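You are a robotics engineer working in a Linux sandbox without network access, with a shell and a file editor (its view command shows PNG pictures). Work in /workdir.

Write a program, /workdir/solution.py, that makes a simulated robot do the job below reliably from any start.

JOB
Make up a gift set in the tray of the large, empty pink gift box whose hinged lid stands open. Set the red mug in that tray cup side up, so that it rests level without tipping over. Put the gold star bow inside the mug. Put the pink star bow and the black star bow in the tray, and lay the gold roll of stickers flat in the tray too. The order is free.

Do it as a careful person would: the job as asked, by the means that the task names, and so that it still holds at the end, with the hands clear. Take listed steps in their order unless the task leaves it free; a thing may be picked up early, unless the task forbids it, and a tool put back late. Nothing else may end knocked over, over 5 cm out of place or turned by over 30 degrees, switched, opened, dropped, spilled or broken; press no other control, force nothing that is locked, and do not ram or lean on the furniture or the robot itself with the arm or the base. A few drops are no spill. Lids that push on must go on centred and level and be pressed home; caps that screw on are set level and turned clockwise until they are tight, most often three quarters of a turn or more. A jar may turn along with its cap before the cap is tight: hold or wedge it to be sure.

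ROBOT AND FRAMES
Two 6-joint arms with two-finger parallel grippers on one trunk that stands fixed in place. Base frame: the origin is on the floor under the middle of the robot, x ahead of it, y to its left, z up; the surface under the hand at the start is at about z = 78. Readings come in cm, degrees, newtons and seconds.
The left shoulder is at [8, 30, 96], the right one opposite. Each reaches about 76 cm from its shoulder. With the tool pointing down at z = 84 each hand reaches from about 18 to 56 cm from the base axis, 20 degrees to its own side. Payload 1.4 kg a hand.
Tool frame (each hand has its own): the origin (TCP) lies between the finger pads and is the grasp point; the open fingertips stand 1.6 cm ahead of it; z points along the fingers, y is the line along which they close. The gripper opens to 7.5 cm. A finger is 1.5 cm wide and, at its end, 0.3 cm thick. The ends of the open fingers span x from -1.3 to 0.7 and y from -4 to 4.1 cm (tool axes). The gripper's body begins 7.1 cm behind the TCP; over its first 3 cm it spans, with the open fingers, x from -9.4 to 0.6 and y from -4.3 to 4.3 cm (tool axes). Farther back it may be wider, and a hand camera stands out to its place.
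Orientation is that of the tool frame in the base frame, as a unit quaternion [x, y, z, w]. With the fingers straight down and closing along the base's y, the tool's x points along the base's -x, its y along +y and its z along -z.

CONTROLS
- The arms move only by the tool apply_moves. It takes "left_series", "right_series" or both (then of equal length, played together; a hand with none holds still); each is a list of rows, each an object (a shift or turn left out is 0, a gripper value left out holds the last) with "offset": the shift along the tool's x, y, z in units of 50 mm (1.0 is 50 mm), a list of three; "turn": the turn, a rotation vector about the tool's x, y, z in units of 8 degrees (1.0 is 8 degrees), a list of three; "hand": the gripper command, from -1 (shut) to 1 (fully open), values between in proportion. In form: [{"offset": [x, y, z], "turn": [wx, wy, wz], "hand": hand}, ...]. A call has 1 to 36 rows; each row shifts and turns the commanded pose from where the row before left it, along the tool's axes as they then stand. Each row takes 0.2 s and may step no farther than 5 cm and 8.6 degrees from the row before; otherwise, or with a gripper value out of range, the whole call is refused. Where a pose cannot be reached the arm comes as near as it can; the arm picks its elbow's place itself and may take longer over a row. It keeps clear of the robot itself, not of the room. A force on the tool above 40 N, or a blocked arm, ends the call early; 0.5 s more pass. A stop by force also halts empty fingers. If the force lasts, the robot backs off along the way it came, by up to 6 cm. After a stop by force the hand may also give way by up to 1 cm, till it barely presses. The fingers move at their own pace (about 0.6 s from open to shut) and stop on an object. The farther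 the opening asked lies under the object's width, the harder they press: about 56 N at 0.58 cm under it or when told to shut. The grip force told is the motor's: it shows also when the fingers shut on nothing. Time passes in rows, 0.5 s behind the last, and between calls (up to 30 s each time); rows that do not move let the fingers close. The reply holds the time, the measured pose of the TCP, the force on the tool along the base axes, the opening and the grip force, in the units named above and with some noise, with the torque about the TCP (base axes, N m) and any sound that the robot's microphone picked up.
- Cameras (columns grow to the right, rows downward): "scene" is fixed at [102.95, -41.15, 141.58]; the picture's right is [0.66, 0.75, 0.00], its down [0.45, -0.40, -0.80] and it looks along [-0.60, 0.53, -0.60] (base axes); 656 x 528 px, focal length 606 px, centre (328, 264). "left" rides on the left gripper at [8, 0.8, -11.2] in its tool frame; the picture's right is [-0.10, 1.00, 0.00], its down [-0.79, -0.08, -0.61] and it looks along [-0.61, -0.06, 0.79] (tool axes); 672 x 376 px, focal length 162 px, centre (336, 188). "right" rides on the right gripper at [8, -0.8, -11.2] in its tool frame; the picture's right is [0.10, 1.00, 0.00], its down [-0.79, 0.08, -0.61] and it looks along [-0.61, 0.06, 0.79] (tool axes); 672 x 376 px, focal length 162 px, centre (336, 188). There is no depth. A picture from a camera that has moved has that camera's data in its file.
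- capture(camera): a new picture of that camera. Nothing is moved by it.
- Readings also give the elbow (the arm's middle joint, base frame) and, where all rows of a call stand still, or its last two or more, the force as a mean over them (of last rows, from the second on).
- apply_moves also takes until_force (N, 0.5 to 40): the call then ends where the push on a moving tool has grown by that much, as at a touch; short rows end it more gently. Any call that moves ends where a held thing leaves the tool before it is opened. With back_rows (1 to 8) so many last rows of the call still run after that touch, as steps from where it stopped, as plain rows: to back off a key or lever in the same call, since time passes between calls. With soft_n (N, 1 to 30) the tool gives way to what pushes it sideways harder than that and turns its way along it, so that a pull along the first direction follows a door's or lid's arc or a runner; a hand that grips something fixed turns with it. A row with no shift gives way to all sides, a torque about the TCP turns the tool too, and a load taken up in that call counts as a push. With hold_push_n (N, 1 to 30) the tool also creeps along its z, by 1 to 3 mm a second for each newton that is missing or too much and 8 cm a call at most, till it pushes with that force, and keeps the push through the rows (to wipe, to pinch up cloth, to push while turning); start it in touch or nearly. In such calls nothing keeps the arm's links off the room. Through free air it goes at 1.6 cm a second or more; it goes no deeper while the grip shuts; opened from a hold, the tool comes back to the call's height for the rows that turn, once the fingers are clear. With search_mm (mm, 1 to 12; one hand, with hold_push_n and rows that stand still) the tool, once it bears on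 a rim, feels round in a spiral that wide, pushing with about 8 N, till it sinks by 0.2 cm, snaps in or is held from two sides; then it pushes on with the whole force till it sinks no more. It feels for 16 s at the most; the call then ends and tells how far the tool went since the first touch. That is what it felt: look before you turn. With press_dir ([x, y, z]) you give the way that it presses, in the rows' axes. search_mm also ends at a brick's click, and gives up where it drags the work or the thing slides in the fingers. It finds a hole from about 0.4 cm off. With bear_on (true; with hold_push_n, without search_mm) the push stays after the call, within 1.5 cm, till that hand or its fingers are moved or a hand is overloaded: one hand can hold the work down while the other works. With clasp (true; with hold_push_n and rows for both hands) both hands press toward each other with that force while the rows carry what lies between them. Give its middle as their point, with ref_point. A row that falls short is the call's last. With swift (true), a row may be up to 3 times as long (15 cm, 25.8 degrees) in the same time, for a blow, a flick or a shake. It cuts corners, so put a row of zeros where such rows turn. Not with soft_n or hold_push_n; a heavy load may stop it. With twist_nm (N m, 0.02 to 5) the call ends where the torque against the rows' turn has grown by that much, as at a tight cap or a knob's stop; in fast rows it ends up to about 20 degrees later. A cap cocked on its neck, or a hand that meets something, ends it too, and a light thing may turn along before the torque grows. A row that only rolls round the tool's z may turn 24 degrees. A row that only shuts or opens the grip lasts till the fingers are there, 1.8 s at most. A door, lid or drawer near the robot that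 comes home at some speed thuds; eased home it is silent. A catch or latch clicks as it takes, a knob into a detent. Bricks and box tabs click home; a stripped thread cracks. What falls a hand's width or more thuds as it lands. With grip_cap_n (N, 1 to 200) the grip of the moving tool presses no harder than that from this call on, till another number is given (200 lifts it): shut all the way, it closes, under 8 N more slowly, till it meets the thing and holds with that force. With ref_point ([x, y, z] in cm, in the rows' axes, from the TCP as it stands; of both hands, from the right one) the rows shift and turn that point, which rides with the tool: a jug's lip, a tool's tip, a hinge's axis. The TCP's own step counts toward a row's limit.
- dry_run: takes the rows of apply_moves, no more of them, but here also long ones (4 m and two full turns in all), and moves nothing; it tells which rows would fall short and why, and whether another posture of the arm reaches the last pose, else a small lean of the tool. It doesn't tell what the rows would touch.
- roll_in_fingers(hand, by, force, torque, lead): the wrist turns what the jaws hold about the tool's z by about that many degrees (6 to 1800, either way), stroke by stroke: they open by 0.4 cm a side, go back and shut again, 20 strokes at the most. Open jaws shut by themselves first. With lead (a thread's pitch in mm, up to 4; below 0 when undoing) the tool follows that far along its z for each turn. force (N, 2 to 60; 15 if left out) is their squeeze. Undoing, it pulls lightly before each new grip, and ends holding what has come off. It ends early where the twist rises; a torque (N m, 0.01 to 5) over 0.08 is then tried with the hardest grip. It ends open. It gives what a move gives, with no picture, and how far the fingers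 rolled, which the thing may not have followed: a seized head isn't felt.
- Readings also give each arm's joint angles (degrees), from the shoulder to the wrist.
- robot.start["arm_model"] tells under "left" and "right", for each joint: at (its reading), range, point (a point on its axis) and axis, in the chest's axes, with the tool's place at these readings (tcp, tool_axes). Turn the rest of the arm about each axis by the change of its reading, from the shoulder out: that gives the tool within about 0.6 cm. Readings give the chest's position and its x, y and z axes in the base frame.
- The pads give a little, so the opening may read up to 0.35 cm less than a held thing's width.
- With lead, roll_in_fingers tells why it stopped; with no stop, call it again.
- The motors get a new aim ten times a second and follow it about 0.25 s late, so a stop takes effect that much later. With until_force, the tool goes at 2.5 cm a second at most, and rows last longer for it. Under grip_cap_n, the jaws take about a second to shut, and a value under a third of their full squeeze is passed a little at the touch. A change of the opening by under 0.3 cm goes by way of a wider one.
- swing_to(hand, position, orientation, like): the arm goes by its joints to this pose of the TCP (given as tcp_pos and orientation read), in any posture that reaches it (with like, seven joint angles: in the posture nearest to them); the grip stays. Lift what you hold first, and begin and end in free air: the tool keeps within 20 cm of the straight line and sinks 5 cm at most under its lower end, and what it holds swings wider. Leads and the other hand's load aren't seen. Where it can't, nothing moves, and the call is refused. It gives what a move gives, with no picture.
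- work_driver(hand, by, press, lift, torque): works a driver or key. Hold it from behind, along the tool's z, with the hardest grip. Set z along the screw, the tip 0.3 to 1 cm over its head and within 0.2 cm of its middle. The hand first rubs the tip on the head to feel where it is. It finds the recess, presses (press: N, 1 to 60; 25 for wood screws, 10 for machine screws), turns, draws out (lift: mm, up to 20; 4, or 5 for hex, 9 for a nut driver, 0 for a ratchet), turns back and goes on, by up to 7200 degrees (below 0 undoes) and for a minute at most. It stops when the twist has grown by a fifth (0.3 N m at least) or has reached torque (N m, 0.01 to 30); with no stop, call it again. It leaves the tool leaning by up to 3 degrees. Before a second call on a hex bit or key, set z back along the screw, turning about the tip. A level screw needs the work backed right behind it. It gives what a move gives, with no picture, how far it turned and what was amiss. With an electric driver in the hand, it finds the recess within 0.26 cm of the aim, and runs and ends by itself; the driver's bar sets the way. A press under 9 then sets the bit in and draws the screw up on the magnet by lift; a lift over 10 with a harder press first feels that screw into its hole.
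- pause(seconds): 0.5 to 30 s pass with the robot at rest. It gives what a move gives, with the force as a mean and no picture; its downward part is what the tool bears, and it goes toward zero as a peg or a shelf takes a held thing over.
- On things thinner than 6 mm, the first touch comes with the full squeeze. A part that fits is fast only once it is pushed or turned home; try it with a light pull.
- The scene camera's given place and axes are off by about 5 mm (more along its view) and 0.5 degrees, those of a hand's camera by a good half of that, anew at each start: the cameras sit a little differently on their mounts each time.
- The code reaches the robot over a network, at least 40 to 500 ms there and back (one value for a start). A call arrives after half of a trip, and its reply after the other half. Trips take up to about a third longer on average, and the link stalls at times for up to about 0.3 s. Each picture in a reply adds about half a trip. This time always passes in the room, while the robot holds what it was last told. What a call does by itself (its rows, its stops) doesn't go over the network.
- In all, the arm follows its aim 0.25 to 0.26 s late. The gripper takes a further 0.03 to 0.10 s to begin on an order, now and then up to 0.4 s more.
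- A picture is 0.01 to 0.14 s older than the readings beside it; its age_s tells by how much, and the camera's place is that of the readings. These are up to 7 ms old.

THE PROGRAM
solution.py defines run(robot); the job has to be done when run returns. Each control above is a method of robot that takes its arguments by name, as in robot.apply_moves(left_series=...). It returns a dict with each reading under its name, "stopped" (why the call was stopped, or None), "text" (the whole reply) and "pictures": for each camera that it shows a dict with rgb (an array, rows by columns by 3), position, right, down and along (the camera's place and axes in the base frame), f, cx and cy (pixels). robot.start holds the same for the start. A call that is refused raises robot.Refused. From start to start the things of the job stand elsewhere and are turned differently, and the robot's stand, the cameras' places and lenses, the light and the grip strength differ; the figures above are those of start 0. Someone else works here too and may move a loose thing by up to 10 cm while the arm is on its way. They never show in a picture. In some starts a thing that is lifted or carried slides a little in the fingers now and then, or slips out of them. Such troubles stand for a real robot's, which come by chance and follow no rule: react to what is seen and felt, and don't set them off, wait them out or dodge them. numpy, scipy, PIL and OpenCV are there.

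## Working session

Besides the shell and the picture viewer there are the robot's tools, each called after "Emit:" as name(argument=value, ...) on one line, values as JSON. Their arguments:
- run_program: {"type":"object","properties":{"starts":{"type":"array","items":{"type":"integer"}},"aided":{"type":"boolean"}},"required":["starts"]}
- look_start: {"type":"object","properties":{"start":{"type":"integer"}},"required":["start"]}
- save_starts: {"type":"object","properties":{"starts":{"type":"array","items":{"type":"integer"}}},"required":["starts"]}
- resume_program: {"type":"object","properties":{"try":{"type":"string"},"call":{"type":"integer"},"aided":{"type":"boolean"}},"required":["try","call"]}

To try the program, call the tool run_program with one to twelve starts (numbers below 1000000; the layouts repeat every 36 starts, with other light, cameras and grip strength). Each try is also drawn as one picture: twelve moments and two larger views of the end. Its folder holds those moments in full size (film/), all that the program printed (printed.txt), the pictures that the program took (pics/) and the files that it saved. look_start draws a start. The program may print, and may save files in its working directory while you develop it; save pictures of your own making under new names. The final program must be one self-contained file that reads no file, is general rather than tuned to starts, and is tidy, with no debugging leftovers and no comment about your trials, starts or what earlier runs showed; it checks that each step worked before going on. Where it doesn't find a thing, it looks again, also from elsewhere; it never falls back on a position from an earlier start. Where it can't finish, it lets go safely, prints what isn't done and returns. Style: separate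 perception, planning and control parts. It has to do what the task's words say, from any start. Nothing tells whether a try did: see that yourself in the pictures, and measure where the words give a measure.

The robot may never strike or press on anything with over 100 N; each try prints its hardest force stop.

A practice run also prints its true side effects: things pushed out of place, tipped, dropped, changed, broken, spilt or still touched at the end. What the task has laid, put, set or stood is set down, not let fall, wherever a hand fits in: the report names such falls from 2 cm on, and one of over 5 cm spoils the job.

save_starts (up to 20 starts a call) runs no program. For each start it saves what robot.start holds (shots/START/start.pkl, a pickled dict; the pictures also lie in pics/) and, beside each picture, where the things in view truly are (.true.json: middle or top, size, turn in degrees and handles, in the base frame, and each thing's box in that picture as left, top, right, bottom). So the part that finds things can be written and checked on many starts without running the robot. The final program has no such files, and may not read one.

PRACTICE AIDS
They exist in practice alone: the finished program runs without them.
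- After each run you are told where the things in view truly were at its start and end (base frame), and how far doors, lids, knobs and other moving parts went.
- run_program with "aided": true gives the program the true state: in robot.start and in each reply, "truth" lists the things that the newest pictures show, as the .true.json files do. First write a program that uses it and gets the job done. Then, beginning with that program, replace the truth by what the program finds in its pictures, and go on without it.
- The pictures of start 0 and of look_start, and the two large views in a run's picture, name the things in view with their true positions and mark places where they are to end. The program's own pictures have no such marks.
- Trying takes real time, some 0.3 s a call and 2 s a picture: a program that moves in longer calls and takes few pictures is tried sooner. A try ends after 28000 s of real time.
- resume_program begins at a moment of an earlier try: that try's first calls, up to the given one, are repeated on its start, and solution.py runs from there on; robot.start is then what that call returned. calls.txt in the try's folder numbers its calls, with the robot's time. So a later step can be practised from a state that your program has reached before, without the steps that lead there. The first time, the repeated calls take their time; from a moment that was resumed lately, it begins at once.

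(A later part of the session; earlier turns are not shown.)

```bash
cd /workdir && cat src/p3_planning.py
```

```text
# ======================================================================================
# Planning
# ======================================================================================

@dataclass(frozen=True)
class Handling:
    """How the fingers take a thing."""
    tip_height: float   # of the fingertips over the thing's foot
    approach: float     # opening on the way down
    widths: tuple       # openings that tell that it is held
    release: float      # opening to let go
    force: float
    slant: float        # how far off level it may be set down


HANDLING = {
    MUG: Handling(7.0, 3.2, (0.15, 1.8), 2.4, 200.0, 0.0),
    ROLL: Handling(0.9, FULL_OPENING, (5.7, 6.8), FULL_OPENING, 30.0, 15.0),
    **{bow: Handling(0.4, FULL_OPENING, (4.2, 5.5), 6.0, 25.0, 30.0) for bow in BOWS},
}
FINGERTIPS = np.array([[-0.9, 0.0, 1.6], [0.6, 0.0, 1.6]])
TILTS = np.array([-15.0, 0, 10, 20, 25, 30, 35, 40, 45, 50, 55, 60, 65, 70, 75])
YAWS = np.array([-90.0, -60, -40, -20, 0, 20, 40, 60, 90])
TRAVEL_Z = 91.5
STOP_COST = 1.5
ROOMY = 8.0
# Heights over the tray's floor at which a small thing may be let go where the hand cannot get lower, and their costs.
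DROPS, DROP_COSTS = (0.0, 1.3, 3.0), (0.0, 1.3, 14.0)


@dataclass
class Grip:
    """A thing in the fingers."""
    name: str
    side: str
    pose: Pose   # of the thing, in the tool frame
    rim: int     # which side of the mug is pinched

    def spheres(self):
        kind = KINDS[self.name]
        rings = [at_height((kind.radius - 0.9) * RIM[::9], z) for z in np.arange(0.9, kind.height, 3.8)]
        return np.column_stack([self.pose.outward(np.vstack(rings)), np.full(8 * len(rings), 0.9)])


@dataclass
class Move:
    """One hand takes one thing to a place in the tray, on the table or over the mug."""
    name: str
    side: str
    axes: np.ndarray   # of the tool as it takes the thing
    rim: int
    goal: str
    wish: Pose         # of the thing as it is set down
    cost: float


# ---- Room and reach ------------------------------------------------------------------

def room(world, points, ignore=()):
    """The distance from points to the nearest thing, wall or part of the robot's stand, up to ROOMY."""
    posts = POSTS + [(pose.p, KINDS[name].radius, pose.p[2] + KINDS[name].height)
                     for name, pose in world.things.items() if name not in ignore]
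    if MUG in world.things and "handle" not in ignore:
        bearings = world.handle_bearings()
        bearings = bearings[np.unique(np.linspace(0, len(bearings) - 1, 8).astype(int))]
        on_handle = world.things[MUG].outward(handle_points(bearings)[:, :4].reshape(-1, 3))
        posts += [(point, 0.6, point[2] + 0.6) for point in on_handle]
    flat = points.reshape(-1, 3)
    x, y, z = np.ascontiguousarray(flat.T, np.float32)
    distance = np.full(len(flat), ROOMY)

    def near(low, high):
        low, high = np.float32(low - ROOMY), np.float32(high + ROOMY)
        return np.flatnonzero((z < high[2]) & (x > low[0]) & (x < high[0]) & (y > low[1]) & (y < high[1]))

    for frame, half in world.slabs():
        extent = np.abs(frame.R) @ half
        index = near(frame.p - extent, frame.p + extent)
        distance[index] = np.minimum(distance[index], slab_distance(flat[index], frame, half))
    for foot, radius, top in posts:
        index = near(foot - radius, at_height(foot + radius, top))
        distance[index] = np.minimum(distance[index], post_distance(flat[index], foot, radius, top))
    return distance.reshape(points.shape[:-1])


def clearance(world, poses, spheres, ignore=()):
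    """The least gap round spheres that ride on the tool. The table counts for those behind the fingers."""
    centres = poses.outward(spheres[:, :3])
    gap = room(world, centres, ignore)
    gap = np.where(spheres[:, 2] < -5.0, np.minimum(gap, centres[..., 2] - TABLE_Z - 0.3), gap)
    return (gap - spheres[:, 3]).min(-1)


def gap_cost(gap):
    return np.where(gap < 0.1, np.inf, 3.0 * ramp(gap, 2.2, 0.4) ** 2 + 20.0 * ramp(gap, 0.5, 0.1))


def reach_cost(calibration, poses):
    joints, spare = inverse_kinematics(calibration.side, calibration.read(poses))
    margin = np.minimum(joints - JOINT_LOW, JOINT_HIGH - joints).min(-1)
    cost = 1.5 * ramp(spare, 3.0, 0.3) ** 2 + 5.0 * ramp(spare, 0.4, 0.1) + ramp(margin, 10.0, 0.0) ** 2
    return np.where((spare < 0.1) | (margin < 0.0), np.inf, cost)


# ---- Poses at a thing ----------------------------------------------------------------

def rim_sides(name):
    return np.array([1, -1] if name == MUG else [0])


def rim_depths():
    """For each of TILTS, how deep the fingers can straddle the mug's wall before the inner one meets the rim."""
    z = np.linspace(FINGER[0, 0], -4.0, 57)
    edges = np.vstack([np.column_stack([np.interp(-z, -FINGER[:, 0], FINGER[:, k]), 0 * z, z]) for k in (1, 2)])
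    ahead, _, height = np.moveaxis(tool_axes(0.0, TILTS) @ (edges - GRIP_POINT).T, 1, 0)
    return np.where(np.abs(ahead) > 2.6, height - height.min(1, keepdims=True), np.inf).min(1)


RIM_DEPTHS = rim_depths()


def tip_height(name, axes):
    """Of the fingertips over the foot of a thing that they hold."""
    if name != MUG:
        return HANDLING[name].tip_height
    tilt = np.degrees(np.arctan2(-axes[..., 2, 0], -axes[..., 2, 2]))
    return np.maximum(HANDLING[MUG].tip_height, KINDS[MUG].height - np.interp(tilt, TILTS, RIM_DEPTHS))


def grasp_pose(name, foot, axes, rim):
    """The tool with these axes about a thing that stands on `foot`; the mug is pinched at its rim."""
    beside = (KINDS[MUG].radius - MUG_WALL / 2) * np.asarray(rim)[..., None] * axes[..., 1]
    height = foot[..., 2] + tip_height(name, axes) - (axes[..., 2, :] @ FINGERTIPS.T).min(-1)
    return Pose(at_height(foot + beside - axes @ GRIP_POINT, height), axes)


def first_grip(name, side, tool, pose, rim):
    """The grip on a thing that stands at `pose`, once the pads have squared it between them."""
    held = Pose(tool.p, tool_axes(*tool_angles(tool.R)[:2])).inverse() @ pose
    held.p[1] = -rim * (KINDS[MUG].radius - MUG_WALL / 2)
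    return Grip(name, side, held, rim)


def setting_pose(world, grip, foot, axes):
    """The tool with about these axes where the held thing's foot is at `foot`, or as low as the ground allows."""
    kind = KINDS[grip.name]
    if grip.name == MUG:
        axes = levelled(axes, grip)
    lowest = (np.vstack([grip.pose.outward(kind.radius * RIM), FINGERTIPS]) @ axes[2]).min()
    height = max(foot[2] - axes[2] @ grip.pose.p, world.on_ground(foot)[2] - lowest)
    return Pose(at_height(foot - axes @ grip.pose.outward(UP * min(kind.height / 2, 1.5)), height), axes)


def levelled(axes, grip):
    """The nearest axes of the tool at which the held thing is upright."""
    up = axes @ grip.pose.R[:, 2]
    return from_vector(unit(np.cross(up, UP)) * np.degrees(np.arccos(np.clip(up[2], -1, 1)))) @ axes


def hover(name, pose):
    """Straight over a grasp, with the fingertips just clear of the thing's top."""
    return pose.shifted(UP * (KINDS[name].height - tip_height(name, pose.R) + 1.3))


def above(world, side, name, poses, feet):
    """Where the tool comes down from: high enough to look, and to lift a thing over the tray's wall.

    Near the end of the arm's reach, that is a little closer to the shoulder for small things.
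    """
    rise = np.where(world.in_tray(feet) & (feet[..., 2] < TABLE_Z + 2), BOX_HEIGHT + 1.8, 3.0)
    tops = Pose(at_height(poses.p, np.maximum(poses.p[..., 2] + rise, TRAVEL_Z)), poses.R)
    if name == MUG:
        return tops
    pull = np.clip(3.0 - inverse_kinematics(side, tops)[1], 0.0, 0.3 * (tops.p[..., 2] - poses.p[..., 2]))
    return tops.shifted(-pull[..., None] * heading(bearing(tops.p - SWING_AXIS[side])))


def rate_poses(world, calibration, name, feet, opening, ignore):
    """The cost of having the tool at a thing on each of `feet`, indexed [foot, yaw, tilt, rim side].

    The tool's yaw is counted from the arm's own bearing to the thing.
    """
    side, rims = calibration.side, rim_sides(name)
    cost = np.full((len(feet), len(YAWS), len(TILTS), len(rims)), np.inf)
    farthest = 52.0 + 26.0 * np.sin(np.radians(TILTS)) * np.cos(np.radians(YAWS[:, None])) + 3.0 * (name == MUG)
    index = np.nonzero((apart(feet, SWING_AXIS[side])[:, None, None, None] < farthest[..., None]) & (cost > 0))
    feet, yaw, tilt = feet[index[0]], YAWS[index[1]], TILTS[index[2]]
    poses = grasp_pose(name, feet, tool_axes(bearing(feet - SWING_AXIS[side]) + yaw, tilt), rims[index[3]])
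    total = ((tilt - 20) / 40) ** 2 + 0.6 * (yaw / 60) ** 2
    total += (name == MUG) * 1.5 * ramp(RIM_DEPTHS[index[2]], 2.2, 0.9) ** 2
    total += np.maximum(reach_cost(calibration, poses), reach_cost(calibration, above(world, side, name, poses, feet)))
    alive = np.isfinite(total)
    total[alive] += gap_cost(clearance(world, poses[alive], gripper_spheres(opening), ignore))
    alive = np.isfinite(total) & ~world.in_tray(feet) & (feet[:, 2] < TABLE_Z + 2)
    if name != MUG and alive.any():
        swept = grid((-1.0, 0.5), np.linspace(-1, 1, 17) * (FULL_OPENING / 2 + 0.4), (1.4,))
        swept = swept[np.abs(swept[:, 1]) > KINDS[name].radius]
        total[alive] += 2.0 * world.clutter_at(poses[alive].outward(swept)).mean(-1)
    cost[index] = total
    return cost


def grasp_cost(world, calibration, name, pose):
    gap = clearance(world, pose, gripper_spheres(HANDLING[name].approach), (name,))
    return reach_cost(calibration, pose) + gap_cost(gap)


def option_axes(side, foot, yaw, tilt):
    """The tool's axes for indices of `rate_poses`."""
    return tool_axes(bearing(foot - SWING_AXIS[side]) + YAWS[yaw], TILTS[tilt])


def slanted(name, held):
    """The costs of holding a thing at each tilt, if it need not stay quite level."""
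    slant = np.abs(TILTS - TILTS[:, None]) / (HANDLING[name].slant + 1.0)
    return (held[:, :, None] + np.where(slant > 1, np.inf, slant ** 2)[..., None]).min(1)


def only(shape, *index):
    """Costs that allow just one choice."""
    costs = np.full(shape, np.inf)
    costs[index] = 0.0
    return costs


class Places:
    """The ways in which one hand can take a thing from each of several spots, or set it down there.

    Costs of its standing are indexed [spot, turn] and costs of its being held [turn, tilt, rim side];
    the turn of a held thing counts from the tool's yaw. Only the mug, with its handle, has more than one turn.
    """

    def __init__(self, world, calibration, name, spots, goal=None):
        self.name, self.side, self.spots = name, calibration.side, spots
        self.turns = np.arange(len(RIM) if name == MUG else 1)
        self.yaws = self.turn_of(bearing(spots - SWING_AXIS[self.side])[:, None] + YAWS)
        self.standing = np.zeros((len(spots), len(self.turns)))
        self.holding = np.zeros((len(self.turns), 1, len(rim_sides(name))))
        if goal is None:
            self.cost = rate_poses(world, calibration, name, spots, HANDLING[name].approach, (name,))
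            axes = tool_axes(bearing(spots[0] - SWING_AXIS[self.side]) + YAWS[:, None], TILTS)
            for missed in world.missed_axes(name):
                self.cost += 5.0 * ramp((axes * missed).sum((-2, -1)), 2.5, 3.0)[..., None]
            return
        ignore = (name, MUG, "handle") if MUG in (name, goal) else (name,)
        self.cost = rate_poses(world, calibration, name, spots, HANDLING[name].release, ignore)
        if goal != MUG:
            gap = room(world, spots + UP, ignore) - KINDS[name].radius
            drop = np.interp(spots[:, 2] - world.on_ground(spots)[:, 2], DROPS, DROP_COSTS)
            self.standing += (gap_cost(gap - 0.2) + drop)[:, None]
        if name == MUG:
            handles = bearing(RIM)[:, None] + world.handle_bearings()
            gaps = room(world, spots[:, None, None] + handle_points(bearing(RIM))[:, [2, 3, 5]], ignore).min(-1)
            self.standing += gap_cost(gaps[:, self.turn_of(handles)].min(-1) - 1.0)
            from_pinch = np.abs(wrap(handles[..., None] - 90.0 * rim_sides(name))).min(1)
            self.holding += np.where(from_pinch < 50.0, np.inf, 0.0)[:, None] if goal == TABLE else 0.0

    def turn_of(self, degrees):
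        return np.rint(np.asarray(degrees) * len(RIM) / 360.0).astype(int) % len(self.turns)

    def to_hand(self, standing):
        """The least costs of being held, given those of standing here."""
        turns = (self.turns + self.yaws[..., None]) % len(self.turns)
        ways = np.take_along_axis((standing + self.standing)[:, None], turns, 2)
        return (ways[..., None, None] + self.cost[:, :, None]).min((0, 1))

    def from_hand(self, held):
        """The least costs of standing here, given those of being held."""
        ways = held[(self.turns - self.yaws[..., None]) % len(self.turns)]
        return (ways + self.cost[:, :, None]).min((1, 3, 4)) + self.standing

    def hand_spheres(self, spot):
        """The room that the hand takes at these spots, in its best pose there."""
        yaw, tilt, rim = np.unravel_index(self.cost[spot].reshape(len(spot), -1).argmin(1), self.cost.shape[1:])
        feet, spheres = self.spots[spot], gripper_spheres(HANDLING[self.name].release)
        poses = grasp_pose(self.name, feet, option_axes(self.side, feet, yaw, tilt), rim_sides(self.name)[rim])
        return np.dstack([poses.outward(spheres[:, :3]), np.tile(spheres[:, 3], (len(spot), 1))])


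# ---- Choosing moves ------------------------------------------------------------------

def goal_spots(world, name, goal):
    """Places for a thing's foot: over the mug's mouth, on the tray's floor or on bare table."""
    radius = KINDS[name].radius
    if goal == MUG:
        return world.things[MUG].outward(UP * KINDS[MUG].height)[None]
    if goal == TRAY:
        limits = BOX_HALF - BOX_WALL - radius - 0.9
        spots = grid(*(np.linspace(-limit, limit, int(limit / 0.7) + 1) for limit in limits))
        spots = world.box.outward(at_height(spots, TRAY_FLOOR))
        far = np.min([apart(spots, axis) for axis in SWING_AXIS.values()], 0) > 57.0
        return np.vstack([spots] + [spots[far] + drop * UP for drop in DROPS[1:] if name != MUG])
    spots = at_height(grid(np.arange(24.0, 66.0, 3.0), np.arange(-51.0, 52.0, 3.0)), TABLE_Z)
    size = 2 * int((radius + 2.0) / CELL) + 1
    near = cv2.dilate(world.clutter, cv2.getStructuringElement(cv2.MORPH_ELLIPSE, (size, size)))
    free = (world.clutter_at(spots, near) < 0.3) & ~world.in_tray(spots)
    return spots[free & (room(world, spots + UP, (name,)) > radius + 2.0)]


class Routes:
    """The best ways of bringing a thing to each spot where it may end.

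    A way is one move, or more with stops on the table, where the hand or the grip changes.
    """

    def __init__(self, world, calibrations, name, stop_cost):
        self.name, self.thing = name, world.things[name]
        self.goal = MUG if name == GOLD_BOW else TRAY
        spots, stops = goal_spots(world, name, self.goal), goal_spots(world, name, TABLE)
        self.picks = [Places(world, calibration, name, self.thing.p[None]) for calibration in calibrations]
        self.ends = [Places(world, calibration, name, spots, self.goal) for calibration in calibrations]
        start = only(self.picks[0].standing.shape, 0, self.picks[0].turn_of(bearing(self.thing.R[:, 0])))
        held = [slanted(name, pick.to_hand(start)) for pick in self.picks]
        totals = [self._arrive(self.ends, held).min(-1)]
        if len(stops) and totals[0].min() > 0.5 + stop_cost:
            self.halts = [Places(world, calibration, name, stops, TABLE) for calibration in calibrations]
            self.first_stop = self._arrive(self.halts, held).min(0)
            for _ in range(2):
                standing = self._arrive(self.halts, held).min(0) + stop_cost
                held = [slanted(name, halt.to_hand(standing) + halt.holding) for halt in self.halts]
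                totals.append(self._arrive(self.ends, held).min(-1))
        totals = np.vstack(totals)
        order = np.argsort(totals.min(0))[:300]
        self.index = order[np.isfinite(totals.min(0)[order])]
        self.spots, self.costs = spots[self.index], totals.min(0)[self.index]
        self.stops, self.hands = np.divmod(totals.argmin(0)[self.index], len(calibrations))

    @staticmethod
    def _arrive(places, held):
        return np.array([place.from_hand(costs) for place, costs in zip(places, held)])

    def hand_spheres(self):
        return np.array([end.hand_spheres(self.index) for end in self.ends])[self.hands, np.arange(len(self.index))]

    def first_move(self, choice):
        """The move that begins the way to one of the spots."""
        name, goal, places = self.name, self.goal, self.ends
        ahead = only(places[0].standing.shape, self.index[choice])
        for _ in range(self.stops[choice]):
            held = [slanted(name, place.to_hand(ahead)) + halt.holding for place, halt in zip(places, self.halts)]
            goal, places, ahead = TABLE, self.halts, self._arrive(self.halts, held).min(0)
        if goal == TABLE:
            ahead = only(ahead.shape, *np.unravel_index((self.first_stop + ahead).argmin(), ahead.shape))
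        spot, facing = np.unravel_index(ahead.argmin(), ahead.shape)
        now = self.picks[0].turn_of(bearing(self.thing.R[:, 0]))
        costs = np.array([pick.cost[0] + slanted(name, place.to_hand(ahead))[(now - pick.yaws[0]) % len(pick.turns)]
                          for pick, place in zip(self.picks, places)])
        hand, yaw, tilt, rim = np.unravel_index(costs.argmin(), costs.shape)
        side = self.picks[hand].side
        return Move(name, side, option_axes(side, self.thing.p, yaw, tilt), rim_sides(name)[rim], goal,
                    Pose(places[hand].spots[spot], turn(2, bearing(RIM[facing]))), self.costs[choice])


def share_tray(routes):
    """Gives each thing, in the order of their coming, a spot of its own; returns the move for the first."""
    chosen, totals = np.zeros((1, 0), int), np.zeros(1)
    for count, route in enumerate(routes):
        hands = route.hand_spheres()
        cost = totals[:, None] + route.costs + 0.05 * route.costs ** 2
        for k, other in enumerate(routes[:count]):
            kind, taken = KINDS[other.name], np.unique(chosen[:, k])
            crowding = np.zeros((len(other.spots), len(route.spots)))
            for index, foot in zip(taken, other.spots[taken]):
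                between = apart(foot, route.spots) - KINDS[route.name].radius - kind.radius - 0.5
                beside = post_distance(hands[..., :3], foot, kind.radius, TABLE_Z + TRAY_FLOOR + kind.height)
                crowding[index] = gap_cost(np.minimum(between, (beside - hands[..., 3]).min(1) - 0.3))
            cost += np.minimum(crowding, 60.0)[chosen[:, k]]
        best = np.argsort(cost, axis=None)[:20000]
        earlier, spot = np.unravel_index(best, cost.shape)
        chosen, totals = np.column_stack([chosen[earlier], spot]), cost.ravel()[best]
    return routes[0].first_move(chosen[0, 0])


def hemmed_in(world, calibrations, name):
    """Whether a thing would be much easier to take with the others gone."""
    foot, opening = world.things[name].p[None], HANDLING[name].approach
    now, alone = (min(rate_poses(world, calibration, name, foot, opening, ignore).min() for calibration in calibrations)
                  for ignore in ((name,), (*KINDS, "handle") if name != MUG else tuple(KINDS)))
    return now > alone + 2.0


def plan_move(world, calibrations):
    """The next move, with the things taken in their order as far as they can be moved well; or None."""
    names, routes = [name for name in world.undone() if name in world.things], []
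    for name in sorted(names, key=lambda name: hemmed_in(world, calibrations, name)):
        if name == GOLD_BOW and (routes or MUG not in world.things):
            continue
        route = Routes(world, calibrations, name, STOP_COST * 3 ** world.stops_made[name])
        if len(route.spots) and name == GOLD_BOW:
            return route.first_move(0)
        if len(route.spots):
            routes.append(route)
    return share_tray(routes) if routes else None


def plan_landing(world, calibration, grip, tool, goal, wish):
    """The foot's place and the tool's pose for setting down what is held, near the pose `wish`; or None."""
    name, spots = grip.name, goal_spots(world, grip.name, goal)
    if goal != MUG and wish is not None:
        spots = np.vstack([wish.p, spots])
    if not len(spots):
        return None
    places = Places(world, calibration, name, spots, goal)
    level = levelled(tool.R, grip)
    yaw, tilt, _ = tool_angles(level)
    facing = bearing(level @ grip.pose.R[:, 0]) - yaw + bearing(spots - SWING_AXIS[places.side])[:, None] + YAWS
    cost = np.take_along_axis(places.standing, places.turn_of(facing), 1)
    if wish is None:
        cost += 0.1 * apart(spots, tool.p)[:, None]
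    else:
        cost += 2.0 * length(spots - wish.p)[:, None]
        if name == MUG and goal == TABLE:
            cost += (wrap(facing - bearing(wish.R[:, 0])) / 15.0) ** 2
    tilts = slanted(name, only((1, len(TILTS), 1), 0, np.abs(TILTS - tilt).argmin()))[0, :, 0]
    cost = cost[..., None] + tilts + places.cost[..., list(rim_sides(name)).index(grip.rim)]
    spot, yaw, tilt = np.unravel_index(cost.argmin(), cost.shape)
    if not np.isfinite(cost[spot, yaw, tilt]):
        return None
    return spots[spot], setting_pose(world, grip, spots[spot], option_axes(places.side, spots[spot], yaw, tilt))


# ---- Ways through the air ------------------------------------------------------------

def plan_travel(world, calibration, start, goal, spheres):
    """A way from one raised pose to another that swings round the shoulder and rises as it must; or None."""
    axis = SWING_AXIS[calibration.side]
    ends = []
    for pose in (start, goal):
        swing, (yaw, tilt, bank) = bearing(pose.p - axis), tool_angles(pose.R)
        ends.append([swing, apart(pose.p, axis), pose.p[2], wrap(yaw - swing), tilt, bank])
    progress = np.linspace(0.0, 1.0, 61)
    best, best_cost = None, np.inf
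    for height, ease, pull in grid((0.0, 94.0, 97.0, 100.0), (0.1, 0.35), (0.0, 6.0, -6.0)):
        middle = np.minimum(ramp(progress, 0.0, ease), ramp(progress, 1.0, 1.0 - ease))
        along = ramp(progress, 0.1, 0.9) if height and ease < 0.2 else progress
        swing, radius, z, yaw, tilt, bank = (ends[0] + along[:, None] * np.subtract(ends[1], ends[0])).T
        z = z + middle * np.maximum(height - z, 0.0)
        radius = radius - pull * np.sin(np.pi * along)
        path = Pose(at_height(axis + radius[:, None] * heading(swing), z), tool_axes(swing + yaw, tilt, bank))
        inner = path[4:-4]
        cost = np.minimum(reach_cost(calibration, inner), 20.0).mean()
        gap = clearance(world, path, spheres, (world.held,))
        if gap.min() < min(0.5, gap[0] - 0.1, gap[-1] - 0.1):
            continue
        cost += 10.0 * (ramp(gap, 3.5, 0.0) ** 2).mean() + 0.02 * length(np.diff(path.p, axis=0)).sum()
        if cost < best_cost:
            best, best_cost = path, cost
    return best


def plan_journey(world, calibration, start, goal, spheres):
    """One free way to a raised pose, or two by way of a pose high in front of the shoulder; or none."""
    path = plan_travel(world, calibration, start, goal, spheres)
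    if path is not None:
        return [path]
    via = raised_pose(calibration.side, 0.0, 36.0, 0.0, tool_angles(start.R)[1]).shifted(4.0 * UP)
    paths = [plan_travel(world, calibration, *ends, spheres) for ends in ((start, via), (via, goal))]
    return [] if any(path is None for path in paths) else paths


def outward(side, swing):
    """A swing counted away from the robot's middle, as a bearing."""
    return swing if side == "left" else -swing


def raised_pose(side, swing, radius, yaw, tilt):
    """The hand well over all things, at a bearing and a distance from its shoulder."""
    return Pose(at_height(SWING_AXIS[side] + radius * heading(swing), 97.0), tool_axes(swing + yaw, tilt))


def plan_viewpoint(world, calibration, point, most_slant):
    """The cost and the pose of having the hand's camera look down on a point."""
    swing = bearing(point - SWING_AXIS[calibration.side])
    ahead, z, yaw, tilt = grid(np.arange(-24.0, 1.0, 2.0), np.arange(92.0, 117.0, 4.0), YAWS, TILTS).T
    axes = tool_axes(swing + yaw, tilt)
    places = point + ahead[:, None] * heading(swing) - axes @ calibration.mount.p
    poses = Pose(at_height(places, z), axes)
    eyes = poses @ calibration.mount
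    sight = point - eyes.p
    local = unit(np.einsum("nij,ni->nj", eyes.R, sight))
    slant = np.degrees(np.arctan2(length(sight[:, :2]), -sight[:, 2]))
    cost = (slant / 12) ** 2 + ((sight[:, 2] + 22.0) / 10) ** 2
    cost[(local[:, 1] > -0.2) | (local[:, 2] < 0.74) | (slant > most_slant)] = np.inf
    cost += reach_cost(calibration, poses) + 0.5 * (yaw / 60) ** 2
    alive = np.isfinite(cost)
    if alive.any():
        cost[alive] += gap_cost(clearance(world, poses[alive], gripper_spheres(FULL_OPENING)) - 2.0)
    return cost.min(), poses[cost.argmin()]
```

```bash
cd /workdir && cat src/p4_control.py src/p5_job.py
```

```text
# ======================================================================================
# Control
# ======================================================================================

ROW_SHIFT, ROW_TURN, ROWS_PER_CALL = 5.0, 8.0, 36   # the units and the limit of apply_moves
FREE_PACE, LADEN_PACE, FINE_PACE = 4.0, 2.5, 1.2    # cm a row
TURN_PACE = 6.5                                     # degrees a row
MUG_SAG = 0.00062                                   # radians that a joint gives for each cm of the mug's lever


class Setback(Exception):
    """A step did not go as planned."""


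class Arm:
    """Moves one hand to true poses, as far as its calibration knows them."""

    def __init__(self, robot, side):
        self.robot, self.side = robot, side
        self._take(robot.start)
        self.aim = self.command = self.read   # the command is the aim, raised against the sag of a load
        self.adrift = False                   # whether the robot's own commanded pose may differ from ours
        self.bears_mug = False
        self.told_mount = self.read.inverse() @ camera_pose(robot.start["pictures"][side])
        self.calibration = Calibration(side, self.told_mount)
        self.mount_fitted = False
        self.bearing_looks = 0

    @property
    def pose(self):
        return self.calibration.true(self.read)

    def holds(self, name):
        low, high = HANDLING[name].widths
        return low < self.opening < high and self.squeeze > 4.0

    def view(self, picture=None):
        """What the hand's camera sees, with the gripper masked."""
        view = View(picture or self.robot.capture(camera=self.side)["pictures"][self.side])
        self.read = view.eye @ self.told_mount.inverse()
        if not self.mount_fitted and self.opening > FULL_OPENING - 0.2:
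            mount = fit_mount(view, self.read, self.opening)
            if mount is not None:
                self.calibration.mount, self.mount_fitted = mount, True
        view.eye = self.pose @ self.calibration.mount
        view.block_gripper(self.pose, self.opening, 2 if self.mount_fitted else 6)
        return view

    def follow(self, path, pace):
        """Runs along a dense path through free air."""
        if self.adrift:
            self._anchor()
        path = self.calibration.read(path)
        corners = [self.aim]
        for k in range(len(path.p)):
            if k == len(path.p) - 1 or self._steps(corners[-1], path[k + 1], pace) > 1:
                corners.append(path[k])
        self._run(corners[1:], pace)

    def go(self, target, pace=LADEN_PACE):
        self._run([self.calibration.read(target)], pace)

    def settle(self, target, tolerance=0.15):
        """Takes out what friction and sag leave between the hand and a pose close by."""
        for _ in range(4):
            error = target.p - self.pose.p
            if length(error * (1.0, 1.0, 0.3)) < tolerance:
                return
            self._nudge(target, error * (1.0, 1.0, 0.5))

    def lower(self, target):
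        """Goes down to a pose in short steps, stopping where it meets something; tells the height left."""
        friction = 0.7 + 0.02 * apart(target.p, SWING_AXIS[self.side]) + 0.5 * self.bears_mug
        for _ in range(20):
            error = target.p - self.pose.p
            if error[2] > -0.12 or self.read.p[2] - self.aim.p[2] > friction:
                break
            sideways = np.where(np.abs(error[:2]) > 0.08, 0.7 * error[:2], 0.0)
            self._nudge(target, np.r_[sideways, max(error[2], -1.0)])
        return self.pose.p[2] - target.p[2]

    def rest_mug(self):
        """Stops bearing the mug's weight, so that the ground takes it."""
        self.bears_mug = False
        self._run([Pose(at_height(self.aim.p, self.read.p[2] - 0.6), self.aim.R)], FINE_PACE / 2)

    def open(self, width):
        self._call([{"hand": 2 * width / FULL_OPENING - 1}], grip_cap_n=200)

    def shut(self, force):
        self._call([{"hand": -1.0}], grip_cap_n=force)
        for _ in range(3):
            before = self.opening
            self._call([{}])
            if abs(self.opening - before) < 0.08:
                return

    def _nudge(self, target, shift):
        self._run([Pose(self.aim.p + shift, self.calibration.read(target).R)], FINE_PACE)

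    @staticmethod
    def _steps(first, last, pace):
        return max(length(last.p - first.p) / pace, length(to_vector(first.R.T @ last.R)) / TURN_PACE)

    def _command_for(self, aim):
        """The pose to ask for: raised against the mug's weight, and within reach."""
        if self.bears_mug:
            levers = aim.p - arm_points(self.side, inverse_kinematics(self.side, aim)[0])[:3]
            lifts = MUG_SAG * np.cross(levers, UP)
            aim = Pose(aim.p + np.cross(lifts, levers).sum(0), from_vector(np.degrees(lifts.sum(0))) @ aim.R)
        for _ in range(3):
            joints, spare = inverse_kinematics(self.side, aim)
            aim = aim.shifted(heading(joints[0]) * min(spare - 0.1, 0.0))
        return aim

    def _anchor(self):
        """Makes the robot's commanded pose and ours the same again."""
        command = self._command_for(self.read)
        try:
            self._take(self.robot.swing_to(hand=self.side, position=command.p.tolist(), like=self.joints,
                                           orientation=Rotation.from_matrix(command.R).as_quat().tolist()))
        except self.robot.Refused:
            return
        self.aim, self.command, self.adrift = self.read, command, False

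    def _run(self, aims, pace):
        rows, last = [], self.command
        for corner in map(self._command_for, aims):
            count = max(int(np.ceil(self._steps(last, corner, pace) - 0.05)), 1)
            shift, spin = (corner.p - last.p) / count, to_vector(last.R.T @ corner.R) / count
            for _ in range(count):
                rows.append({"offset": (shift @ last.R / ROW_SHIFT).tolist(), "turn": (spin / ROW_TURN).tolist()})
                last = Pose(last.p + shift, last.R @ from_vector(spin))
        self.aim, self.command = aims[-1], last
        for first in range(0, len(rows), ROWS_PER_CALL):
            if not self._call(rows[first:first + ROWS_PER_CALL]):
                break

    def _call(self, rows, **options):
        """Sends rows; tells whether all were within reach."""
        try:
            reply = self.robot.apply_moves(**{f"{self.side}_series": rows}, **options)
            self._take(reply)
            trouble, short = reply["stopped"], any("out of reach" in key for key in reply)
        except self.robot.Refused as refusal:
            trouble, short = str(refusal), True
        if trouble or short:
            self.bears_mug &= self.holds(MUG)
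            self.aim, self.command, self.adrift = self.read, self._command_for(self.read), True
        if trouble:
            raise Setback(f"the {self.side} arm was stopped: {trouble}")
        return not short

    def _take(self, reply):
        side = self.side
        self.read = Pose(np.array(reply[f"{side}_tcp_pos"], float),
                         Rotation.from_quat(reply[f"{side}_orientation"]).as_matrix())
        self.joints = list(reply[f"{side}_joint angles"])
        self.opening, self.squeeze = reply[f"{side}_grip_width"], reply[f"{side}_grasp_force"]


# ======================================================================================
# The job
# ======================================================================================

MOST_STEPS = 36
MOST_SEARCHES = 4
MOST_MISSES = 3
PARKING_SWINGS = (45.0, 80.0)
LOOKOUTS = [(swing, radius) for radius in (30.0, 46.0) for swing in (-15.0, -55.0, 25.0)]


class Job:
    def __init__(self, robot):
        self.robot = robot
        self.world = World()
        self.arms = {side: Arm(robot, side) for side in SIDES}
        self.grip = None
        self.searches = 0

    def run(self):
        pictures = self.robot.start["pictures"]
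        self.look_from_afar(pictures["scene"])
        for side, arm in self.arms.items():
            self.look(arm, pictures[side])
        for _ in range(MOST_STEPS):
            try:
                if not self.step():
                    break
            except Setback as setback:
                print("Setback:", setback)
                self.recover()
        for arm in self.arms.values():
            self.attempt(self.park, arm)
        undone = self.world.undone()
        print("Not done: " + ", ".join(undone) if undone else "The gift set is made up.")

    def step(self):
        """Does the next thing that is due; tells whether there is any use in going on."""
        world = self.world
        if not world.undone():
            self.inspect()
            return bool(world.undone())
        if world.missing() and self.searches == 0:
            self.search()
        move = None
        if world.box is not None:
            for arm in self.arms.values():
                self.find_bearings(arm)
            move = plan_move(world, [arm.calibration for arm in self.arms.values()])
        if move is None:
            self.search()
            return self.searches <= MOST_SEARCHES
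        arm = self.arms[move.side]
        self.make_way(arm)
        self.pick(arm, move)
        self.set_down(arm, move.goal, move.wish)
        self.look_from_afar()
        if move.goal == MUG:
            self.look_into_mug()
        return True

    @staticmethod
    def attempt(action, *arguments):
        """Tells whether an action that the job can do without went through."""
        try:
            action(*arguments)
        except Setback as setback:
            print("Setback:", setback)
            return False
        return True

    # ---- Looking ---------------------------------------------------------------------

    def look_from_afar(self, picture=None):
        view = View(picture or self.robot.capture(camera="scene")["pictures"]["scene"])
        for side, arm in self.arms.items():
            view.block_arm(side, arm.pose, arm.opening)
        self.world.locate_box(view)
        if self.world.box is not None:
            self.world.observe(view, from_hand=False)

    def look(self, arm, picture=None):
        """Looks with a hand's camera; tells whether the box was seen where it is known to be."""
        world, view = self.world, arm.view(picture)
        if self.grip is not None:
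            self.grip.pose = held_pose(view, self.grip.name, arm.pose, self.grip.pose, world.sure_handle())
        if world.box is None:
            world.locate_box(view)
        sure = world.box is not None and calibrate(view, world.box, arm.calibration, arm.read)
        if arm.calibration.known:
            world.observe(view, from_hand=True)
        return sure

    def find_bearings(self, arm):
        """Shows the box and the open fingers to the hand's camera until both have been fitted."""
        toward = np.clip(bearing(self.world.box.p - SWING_AXIS[arm.side]), -35.0, 35.0)
        for swing, yaw in ((0.0, 0.0), (-20.0, 35.0), (20.0, -35.0))[arm.bearing_looks:]:
            if arm.calibration.known and arm.mount_fitted:
                return
            arm.bearing_looks += 1
            self.visit(arm, raised_pose(arm.side, toward + swing, 42.0, yaw, 35.0))

    def visit(self, arm, pose):
        """Looks from a pose, if the hand can get there."""
        self.make_way(arm)
        if pose is not None and self.attempt(self.travel, arm, pose):
            self.look(arm)

    def clear_view(self, swing):
        for arm in self.arms.values():
            self.attempt(self.park, arm, swing)
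        self.look_from_afar()

    def search(self):
        """Looks for what is missing: from afar with the arms drawn aside, then all over with the hands."""
        self.searches += 1
        for swing in PARKING_SWINGS:
            self.clear_view(swing)
            if not self.world.missing():
                return
        for side, arm in self.arms.items():
            for swing, radius in LOOKOUTS:
                self.visit(arm, raised_pose(side, outward(side, swing), radius, 0.0, radius - 30.0))
                if not self.world.missing():
                    return

    def look_at(self, point, most_slant):
        """Looks down on a point with the hand that gets the better view of it."""
        views = [plan_viewpoint(self.world, arm.calibration, point, most_slant) for arm in self.arms.values()]
        best = int(np.argmin([cost for cost, _ in views]))
        if np.isfinite(views[best][0]):
            self.visit(self.arms[SIDES[best]], views[best][1])

    def look_into_mug(self):
        if MUG in self.world.things and not self.world.bow_seen_in_mug:
            self.look_at(self.world.things[MUG].p + 2.0 * UP, 25.0)

    def inspect(self):
        """Checks that all is where it belongs, with the hands clear."""
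        world = self.world
        self.look_into_mug()
        self.clear_view(PARKING_SWINGS[0])
        for name in list(world.unseen):
            if name in world.unseen and name in world.things:
                self.look_at(world.things[name].p, 50.0)

    # ---- Moving ----------------------------------------------------------------------

    def travel(self, arm, goal):
        spheres = gripper_spheres(arm.opening)
        if self.grip is not None:
            spheres = np.vstack([spheres, self.grip.spheres()])
        paths = plan_journey(self.world, arm.calibration, arm.pose, goal, spheres)
        if not paths:
            raise Setback(f"no free way for the {arm.side} hand")
        for path in paths:
            arm.follow(path, FREE_PACE if self.grip is None else LADEN_PACE)

    def park(self, arm, swing=PARKING_SWINGS[0]):
        goal = raised_pose(arm.side, outward(arm.side, swing), 36.0, 0.0, 20.0)
        if length(goal.p - arm.pose.p) > 5.0:
            self.travel(arm, goal)

    def make_way(self, arm):
        for other in self.arms.values():
            if other is not arm:
                self.park(other)

    def pick(self, arm, move):
        world, name, handling = self.world, move.name, HANDLING[move.name]
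        planned = world.things[name].p
        most_cost = 4.0 + grasp_cost(world, arm.calibration, name, grasp_pose(name, planned, move.axes, move.rim))

        def grasp():
            if name not in world.things or apart(world.things[name].p, planned) > SLACK:
                raise Setback(f"the {name} is not where it was")
            pose = grasp_pose(name, world.things[name].p, move.axes, move.rim)
            if not grasp_cost(world, arm.calibration, name, pose) < most_cost:
                raise Setback(f"the {name} needs another grasp")
            return pose

        arm.open(handling.approach)
        with world.trying(name, move.axes):
            self.travel(arm, above(world, arm.side, name, grasp(), planned))
        self.look(arm)
        top = above(world, arm.side, name, grasp(), planned)
        arm.settle(top, 1.0)
        arm.go(hover(name, grasp()))
        for _ in range(3):
            self.look(arm)
            off = apart(grasp().p, arm.pose.p)
            arm.settle(hover(name, grasp()))
            if off < 0.7:
                break
        pose = grasp()
        with world.trying(name, move.axes):
            if arm.lower(pose) > 0.7:
                raise Setback(f"the fingers met something over the {name}")
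            arm.shut(handling.force)
            if not arm.holds(name):
                raise Setback(f"the fingers did not get the {name}")
        self.grip, arm.bears_mug = first_grip(name, arm.side, arm.pose, world.take(name), move.rim), name == MUG
        arm.go(hover(name, Pose(arm.pose.p, move.axes)), FINE_PACE)
        arm.go(top)

    def check_grip(self, arm):
        if not arm.holds(self.grip.name):
            raise Setback(f"the {self.grip.name} slipped out")

    def set_down(self, arm, goal, wish):
        world, grip, name = self.world, self.grip, self.grip.name

        def landing():
            self.check_grip(arm)
            if goal == MUG and MUG not in world.things:
                raise Setback(f"the {MUG} is not where it was")
            found = plan_landing(world, arm.calibration, grip, arm.pose, goal, wish)
            if found is None:
                raise Setback(f"no place for the {name}")
            return found

        def approach(spot, pose):
            self.travel(arm, above(world, arm.side, name, pose, spot))
            if not self.look(arm) and goal == TRAY:
                self.look_from_afar()
                self.look(arm)

        if name == MUG:
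            self.look(arm)
        spot, first = landing()
        approach(spot, first)
        wish = wish or Pose(spot, first.R @ grip.pose.R)
        spot, pose = landing()
        if apart(pose.p, first.p) > 2.0 or length(to_vector(pose.R.T @ first.R)) > 12.0:
            approach(spot, pose)
        top = above(world, arm.side, name, pose, spot)
        arm.settle(top, 0.6)
        if goal == MUG:
            arm.go(pose.shifted(2.0 * UP))
            self.look(arm)
            spot = landing()[0]
        pose = setting_pose(world, grip, spot, pose.R)
        arm.go(pose.shifted(2.0 * UP))
        arm.settle(pose.shifted(2.0 * UP), 0.15 if goal == MUG else 0.25)
        self.check_grip(arm)
        if arm.lower(pose) > 1.5:
            raise Setback(f"the {name} met something on its way down")
        self.let_go(arm, goal)
        arm.go(top)
        self.look(arm)

    def let_go(self, arm, goal):
        if arm.bears_mug:
            arm.rest_mug()
        name, placed = self.grip.name, arm.pose @ self.grip.pose
        arm.open(HANDLING[name].release)
        self.grip = None
        self.world.put(name, placed, goal)
        arm.go(hover(name, arm.pose), FINE_PACE)

    def recover(self):
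        """Gets both hands empty and clear of things, and sees how things stand."""
        for arm in self.arms.values():
            if self.grip is not None and self.grip.side == arm.side:
                self.attempt(self.unload, arm)
            elif arm.squeeze > 4.0:
                self.attempt(arm.open, min(arm.opening + 2.0, FULL_OPENING))
            self.attempt(self.rise, arm)
        self.world.drop_phantoms(MOST_MISSES)
        self.look_from_afar()

    def rise(self, arm):
        if arm.pose.p[2] < TRAVEL_Z - 1.0:
            arm.go(Pose(at_height(arm.pose.p, TRAVEL_Z), arm.pose.R))

    def unload(self, arm):
        """Sets what is held on bare table or, failing that, down where the hand is."""
        self.attempt(self.rise, arm)
        if arm.holds(self.grip.name):
            self.attempt(self.set_down, arm, TABLE, None)
        if self.grip is not None and arm.holds(self.grip.name):
            foot = self.world.on_ground((arm.pose @ self.grip.pose).p)
            self.attempt(arm.lower, setting_pose(self.world, self.grip, foot, arm.pose.R))
            self.let_go(arm, TABLE)
        elif self.grip is not None:
            self.world.lose(self.grip.name, arm.pose.p)
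            self.grip, arm.bears_mug, self.searches = None, False, 0


def run(robot):
    Job(robot).run()
```

```bash
cd /workdir && cat src/dev.py t_fb.py sm.sh lg.sh allplan.sh t_plan.py replay.py
```

```text
# ---------------- development logging (not part of the final program) ----------------
import builtins, pickle, time, traceback
np.set_printoptions(suppress=True, linewidth=220, precision=2)
_log = None
_truth = {}
def log(*a): builtins.print(*a, file=_log, flush=True)
def print(*a): builtins.print(*a); log('PRINT', *a)
class _Robot:
    def __init__(s, r): s.r = r; s.start = r.start; s.Refused = r.Refused; s.n = 0; s.t = 0; s.truth = r.start.get('truth'); s.last = r.start
    def apply_moves(s, **k):
        s.n += 1; r = s.r.apply_moves(**k); s.t = r.get('t'); s.last = r; return r
    def pause(s, **k):
        s.n += 1; r = s.r.pause(**k); s.t = r.get('t'); s.last = r; return r
    def swing_to(s, **k):
        s.n += 1; r = s.r.swing_to(**k); s.t = r.get('t'); s.last = r; log(f'  [{s.n}] ANCHOR'); return r
    def capture(s, **k):
        s.n += 1; r = s.r.capture(**k); s.truth = r.get('truth'); return r
    def __getattr__(s, k): return getattr(s.r, k)
def _wrap(cls, name, before=None, after=None):
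    f = getattr(cls, name)
    def g(self, *a, **k):
        x = before(self, *a, **k) if before else None
        try: r = f(self, *a, **k)
        except Setback:
            if after and name == '_call': after(self, None, x, *a, **k)
            raise
        if after: after(self, r, x, *a, **k)
        return r
    setattr(cls, name, g)
def _called(arm, r, x, rows, **k):
    R = arm.robot.last; side = arm.side
    extra = [key for key in R if 'reach' in key or 'sound' in key or 'heard' in key]
    log(f"  [{arm.robot.n}] t{arm.robot.t} {side[0]} rows {len(rows)} at {arm.pose.p} {tool_angles(arm.pose.R).round()} lag {arm.read.p - x.p} {(tool_angles(arm.read.R) - tool_angles(x.R)).round()} F {np.round(R[side + '_ft_force'])} w {arm.opening} g {arm.squeeze}", R['stopped'] or '', *[(e, R[e]) for e in extra])
_wrap(Arm, '_call', lambda arm, *a, **k: arm.aim, _called)
def _state(job): return pickle.dumps(dict(box=None if job.world.box is None else vars(job.world.box), things={k: vars(v) for k, v in job.world.things.items()},
    handle=job.world.handle, held=job.world.held, bow_let_go=job.world.bow_let_go, bow_seen=job.world.bow_seen_in_mug, clutter=(job.world.clutter*255).astype(np.uint8), grip=job.grip and vars(job.grip.pose),
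    arms={s: dict(read=vars(a.read), opening=a.opening, told=vars(a.told_mount), mount=vars(a.calibration.mount), fitted=a.mount_fitted, twist=a.calibration.twist, shift=a.calibration.shift, known=a.calibration.known) for s, a in job.arms.items()}))
_states = []
def _looked(job, r, x, arm=None, *a, **k):
    side = arm.side if isinstance(arm, Arm) else 'scene'
    T = job.robot.truth
    _states.append((job.robot.n, side, x, _state(job), T)); pickle.dump(_states, open('states.pkl', 'wb'))
    W = job.world; o = f"LOOK [{job.robot.n}] {side} {r}"
    if side != 'scene': o += f" twist {arm.calibration.twist.round(1)} shift {arm.calibration.shift}"
    if job.grip: o += f" grip {job.grip.pose.p} up {(arm.pose.R @ job.grip.pose.R[:, 2]) if side != 'scene' else ''}"
    o += ' | ' + ' '.join(f"{n[:6]}{p.p[:2].round(1)}" for n, p in W.things.items()) + f" h{len(W.handle_bearings())}"
    log(o)
    if T and W.box is not None:
        b = [t for t in T if t['name'] == 'large magnetic gift box']
        if b: _truth['box'] = Pose(at_height(np.array(b[0]['centre']), 78.0), turn(2, b[0]['yaw'] + 90))
        X = W.box @ _truth['box'].inverse() if 'box' in _truth else Pose(np.zeros(3), np.eye(3))
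        o = '     truth'
        for t in T:
            if t['name'] in ('mug', 'star bow', 'seal sticker roll'):
                c = np.array(t['centre'], float)
                if t['name'] == 'mug': c -= 1.9 * heading(t['yaw'])
                c = X.outward(c); o += f" {t['name'][:4]}{c.round(1)}" + (f"tilt{t.get('tilt')}" if t.get('tilt') else '')
                if side != 'scene' and length(c - arm.pose.p) < 9: o += f"<tool {arm.pose.inward(c).round(1)}>"
        log(o)
_wrap(Job, 'look', lambda job, *a, **k: _state(job), _looked)
_wrap(Job, 'look_from_afar', lambda job, *a, **k: _state(job), _looked)
_wrap(Job, 'pick', lambda job, arm, m: log(f"PICK {m.name} {m.side} {tool_angles(m.axes).round()} rim {m.rim} -> {m.goal} {m.wish.p} cost {m.cost:.1f}"))
_wrap(Job, 'set_down', lambda job, arm, goal, wish: log(f"SET {goal} {wish and wish.p}"))
_gim = gold_in_mug
def gold_in_mug(view, mug):
    g = _gim(view, mug)
    if g is not None: log('GOLD', g)
    return g
for _n in ('search', 'inspect', 'recover', 'look_into_mug'): _wrap(Job, _n, lambda job, _n=_n: log(_n.upper(), job.world.missing(), job.world.unseen))
_run = run
def run(robot):
    global _log
    _log = open('log.txt', 'w'); t0 = time.process_time()
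    try: _run(_Robot(robot))
    except Exception:
        log(traceback.format_exc()); builtins.print(traceback.format_exc()[-600:])
    log('cpu', time.process_time() - t0)
from bowset import *
from multiprocessing import Pool
import time
def work(run):
    out=[]
    for d,n,side,W,A,g,lab,sure in items(run):
        if side=='scene': continue
        v=None
        for name,t in lab.items():
            if isinstance(t,str): continue
            v=v or make_view(d,n,side,W,A,g)
            if S.apart(t,v.eye.p)>30: continue
            foot=W.on_ground(W.things[name].p); vv=v.toward(foot)
            shown=S.likeness(v,name,foot[None])[1][0]
            f,s=S.fit_bow(vv,name,foot+[.5,.5,0],0.25 if sure else 0.8)
            out.append((run,n,name,sure,S.apart(t,A[side].pose.p)<6,shown,s,S.apart(foot,t),S.apart(f,t),f[2]-foot[2],bool(W.in_tray(t))))
    return out
if __name__=='__main__':
    runs=[r.split('/')[1] for p in sys.argv[1:] for r in sorted(glob.glob(f'runs/{p}*')) if os.path.exists(r+'/states.pkl')]
    R=sum(Pool(2).map(work,runs,1),[])
    for near in (1,0):
        for sure in (1,0):
            X=np.array([r[5:10] for r in R if r[4]==near and r[3]==sure and r[6]>0.25]); print('near',near,'sure',sure,len(X),'shown score old new dz\n',np.percentile(X,[0,10,50,90,100],0))
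    print('rejected though shown',[(r[0],r[1],r[2][0],round(r[6],2)) for r in R if r[5]>0.8 and r[6]<=0.25])
    print('worst',[(r[0],r[1],r[2][0],*np.round(r[5:10],2).tolist()) for r in sorted(R,key=lambda r:-r[8]*(r[6]>.25))[:8]])
# summary of a run: sm.sh 012_start3
awk '{ if (match($0,/\[[0-9]+\]/)) { n=substr($0,RSTART+1,RLENGTH-2)+0 } if ($0 ~ /^(PICK|PRINT|SEARCH|INSPECT|GOLD|cpu|Trace)/ || $0 ~ /ANCHOR/) print n, $0 }' runs/$1/log.txt | sed -E 's/ +/ /g; s/\[ /[/g; s/\. /  /g; s/\.\]/]/g; s/ +/ /g' | cut -c1-130
# usage: lg.sh run start from to [width]
awk -v a=$3 -v b=$4 '{ if (match($0,/\[[0-9]+\]/)) { n=substr($0,RSTART+1,RLENGTH-2)+0 } if (n>=a && n<=b) print }' runs/$1_start$2/log.txt | sed -E 's/ +/ /g; s/\[ /[/g; s/\. /  /g; s/\.\]/]/g; s/ +/ /g' | cut -c1-${5:-170}
(python t_plan.py $(seq 0 2 35) > /tmp/pa.txt 2>&1 &) ; python t_plan.py $(seq 1 2 35) > /tmp/pb.txt 2>&1; while pgrep -f t_plan.py >/dev/null; do sleep 2; done
cat /tmp/pa.txt /tmp/pb.txt | sed 's/np.float64//g' > /tmp/plan.txt
python - <<'PY'
import re
t=open('/tmp/plan.txt').read()
for b in sorted(re.split(r'\n(?=\d)',t),key=lambda b:int(b.split()[0])):
    L=b.split('\n'); costs=[float(x) for x in re.findall(r'cost ([\d.]+)',b)]
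    bad=[l[:100] for l in L[1:] if re.search(r'STUCK|NO LAND|None$|Error|cost ([7-9]|\d\d)',l)]
    print(L[0].split()[0],len(costs),costs,L[-1] if L[-1] else L[-2]); [print(x) for x in bad]
PY
from data import *; from load import load
import sys
S=load(3); np.set_printoptions(suppress=True,linewidth=200)
def world_of(i):
    s=start(i); N=named(i); W=S.World(); v=S.View(s['pictures']['scene'])
    for side in S.SIDES: v.block_arm(side,S.Pose(*pose_of(s,side)),7.5)
    W.box=S.find_box(v); W.observe(v,False)
    err={n[:6]:(S.apart(W.things[n].p,N[n]).round(1) if n in W.things else None) for n in S.KINDS}
    hb=S.wrap(W.handle_bearings()-N['handle']); 
    W.box=S.Pose(S.at_height(N['box'][0],78),S.turn(2,N['box'][1]))
    W.things={n:S.Pose(N[n],np.eye(3)) for n in S.KINDS}; W.handle=10.0*(np.abs(S.wrap(S.bearing(S.RIM)-N['handle']))<6)
    return W,err,hb
if __name__=='__main__':
  for i in map(int,sys.argv[1:]):
    W,err,hb=world_of(i); C=[S.Calibration(s) for s in S.SIDES]; t0=time.time()
    print(i,{k:None if v is None else float(v) for k,v in err.items()},len(hb),hb.min().round(),hb.max().round())
    made={n:0 for n in S.KINDS}
    for step in range(12):
        if not W.undone(): break
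        m=S.plan_move(W,C)
        if m is None: print('   STUCK',W.undone()); break
        c=C[S.SIDES.index(m.side)]; th=W.things[m.name]; g=S.grasp_pose(m.name,th.p,m.axes,m.rim)
        grip=S.Grip(m.name,m.side,g.inverse()@th,m.rim); W.take(m.name)
        L=S.plan_landing(W,c,grip,g,m.goal,m.wish); made[m.name]+=m.goal==S.TABLE
        if L is None: print('   NO LANDING',m); break
        spot,p=L; sph=np.vstack([S.gripper_spheres(5),grip.spheres()])
        path=S.plan_travel(W,c,S.above(W,m.side,m.name,g,th.p),S.above(W,m.side,m.name,p,spot),sph)
        rel=lambda P: (S.wrap(S.tool_angles(P.R)[:2]-[S.bearing(P.p-S.SWING_AXIS[m.side]),0])).round().astype(int)
        print(f"   {m.name[:9]:9s} {m.side:5s} {th.p[:2].round()} {rel(g)} -> {m.goal[:5]:5s} {spot.round(1)} {rel(p)} cost {m.cost:.1f} path",None if path is None else (path.p[:,2].max().round(1),S.clearance(W,path,sph).min().round(1)))
        W.put(m.name,p@grip.pose,m.goal)
    print('   t',round(time.time()-t0,1))
import pickle, sys, numpy as np, json, glob
from load import load
from PIL import Image
S=load(9); np.set_printoptions(suppress=True,linewidth=200,precision=2)
def states(run):
    d=glob.glob(f'runs/{run}*')[0]
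    return d, pickle.load(open(d+'/states.pkl','rb'))
def build(blob):
    s=pickle.loads(blob); W=S.World(); P=lambda d: S.Pose(d['p'],d['R'])
    W.box=s['box'] and P(s['box']); W.things={k:P(v) for k,v in s['things'].items()}; W.handle=s['handle']; W.held=s['held']; W.bow_let_go=s['bow_let_go']; W.bow_seen_in_mug=s['bow_seen']
    if s.get('clutter') is not None: W.clutter=s['clutter'].astype(np.float32)/255
    else: W.clutter[:]=0
    A={}
    for side,a in s['arms'].items():
        arm=S.Arm.__new__(S.Arm); arm.side=side; arm.read=P(a['read']); arm.command=arm.read; arm.opening=a['opening']; arm.told_mount=P(a['told'])
        arm.calibration=S.Calibration(side,P(a['mount']),a['twist'],a['shift'],a['known']); arm.mount_fitted=a['fitted']; A[side]=arm
    grip=s['grip'] and P(s['grip'])
    return W,A,grip
def at(run,n,after=True):
    d,st=states(run)
    for e in st:
        if e[0]==n: return d,e,build(e[3] if after else e[2])
def pic_file(d,n,side):
    st=pickle.load(open(d+'/states.pkl','rb'))
    if n==0: return f'{d}/pics/000_{side}.png'
    k=[e[0] for e in st if e[0]>0].index(n)
    return [f for f in sorted(glob.glob(f'{d}/pics/*.png'),key=lambda f:int(f.split('/')[-1].split('_')[0])) if '/000_' not in f][k]
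def picture(d,n,side):
    f=pic_file(d,n,side); c=json.load(open(f[:-4]+'.json'))
    c['rgb']=np.array(Image.open(f).convert('RGB')); return c
```

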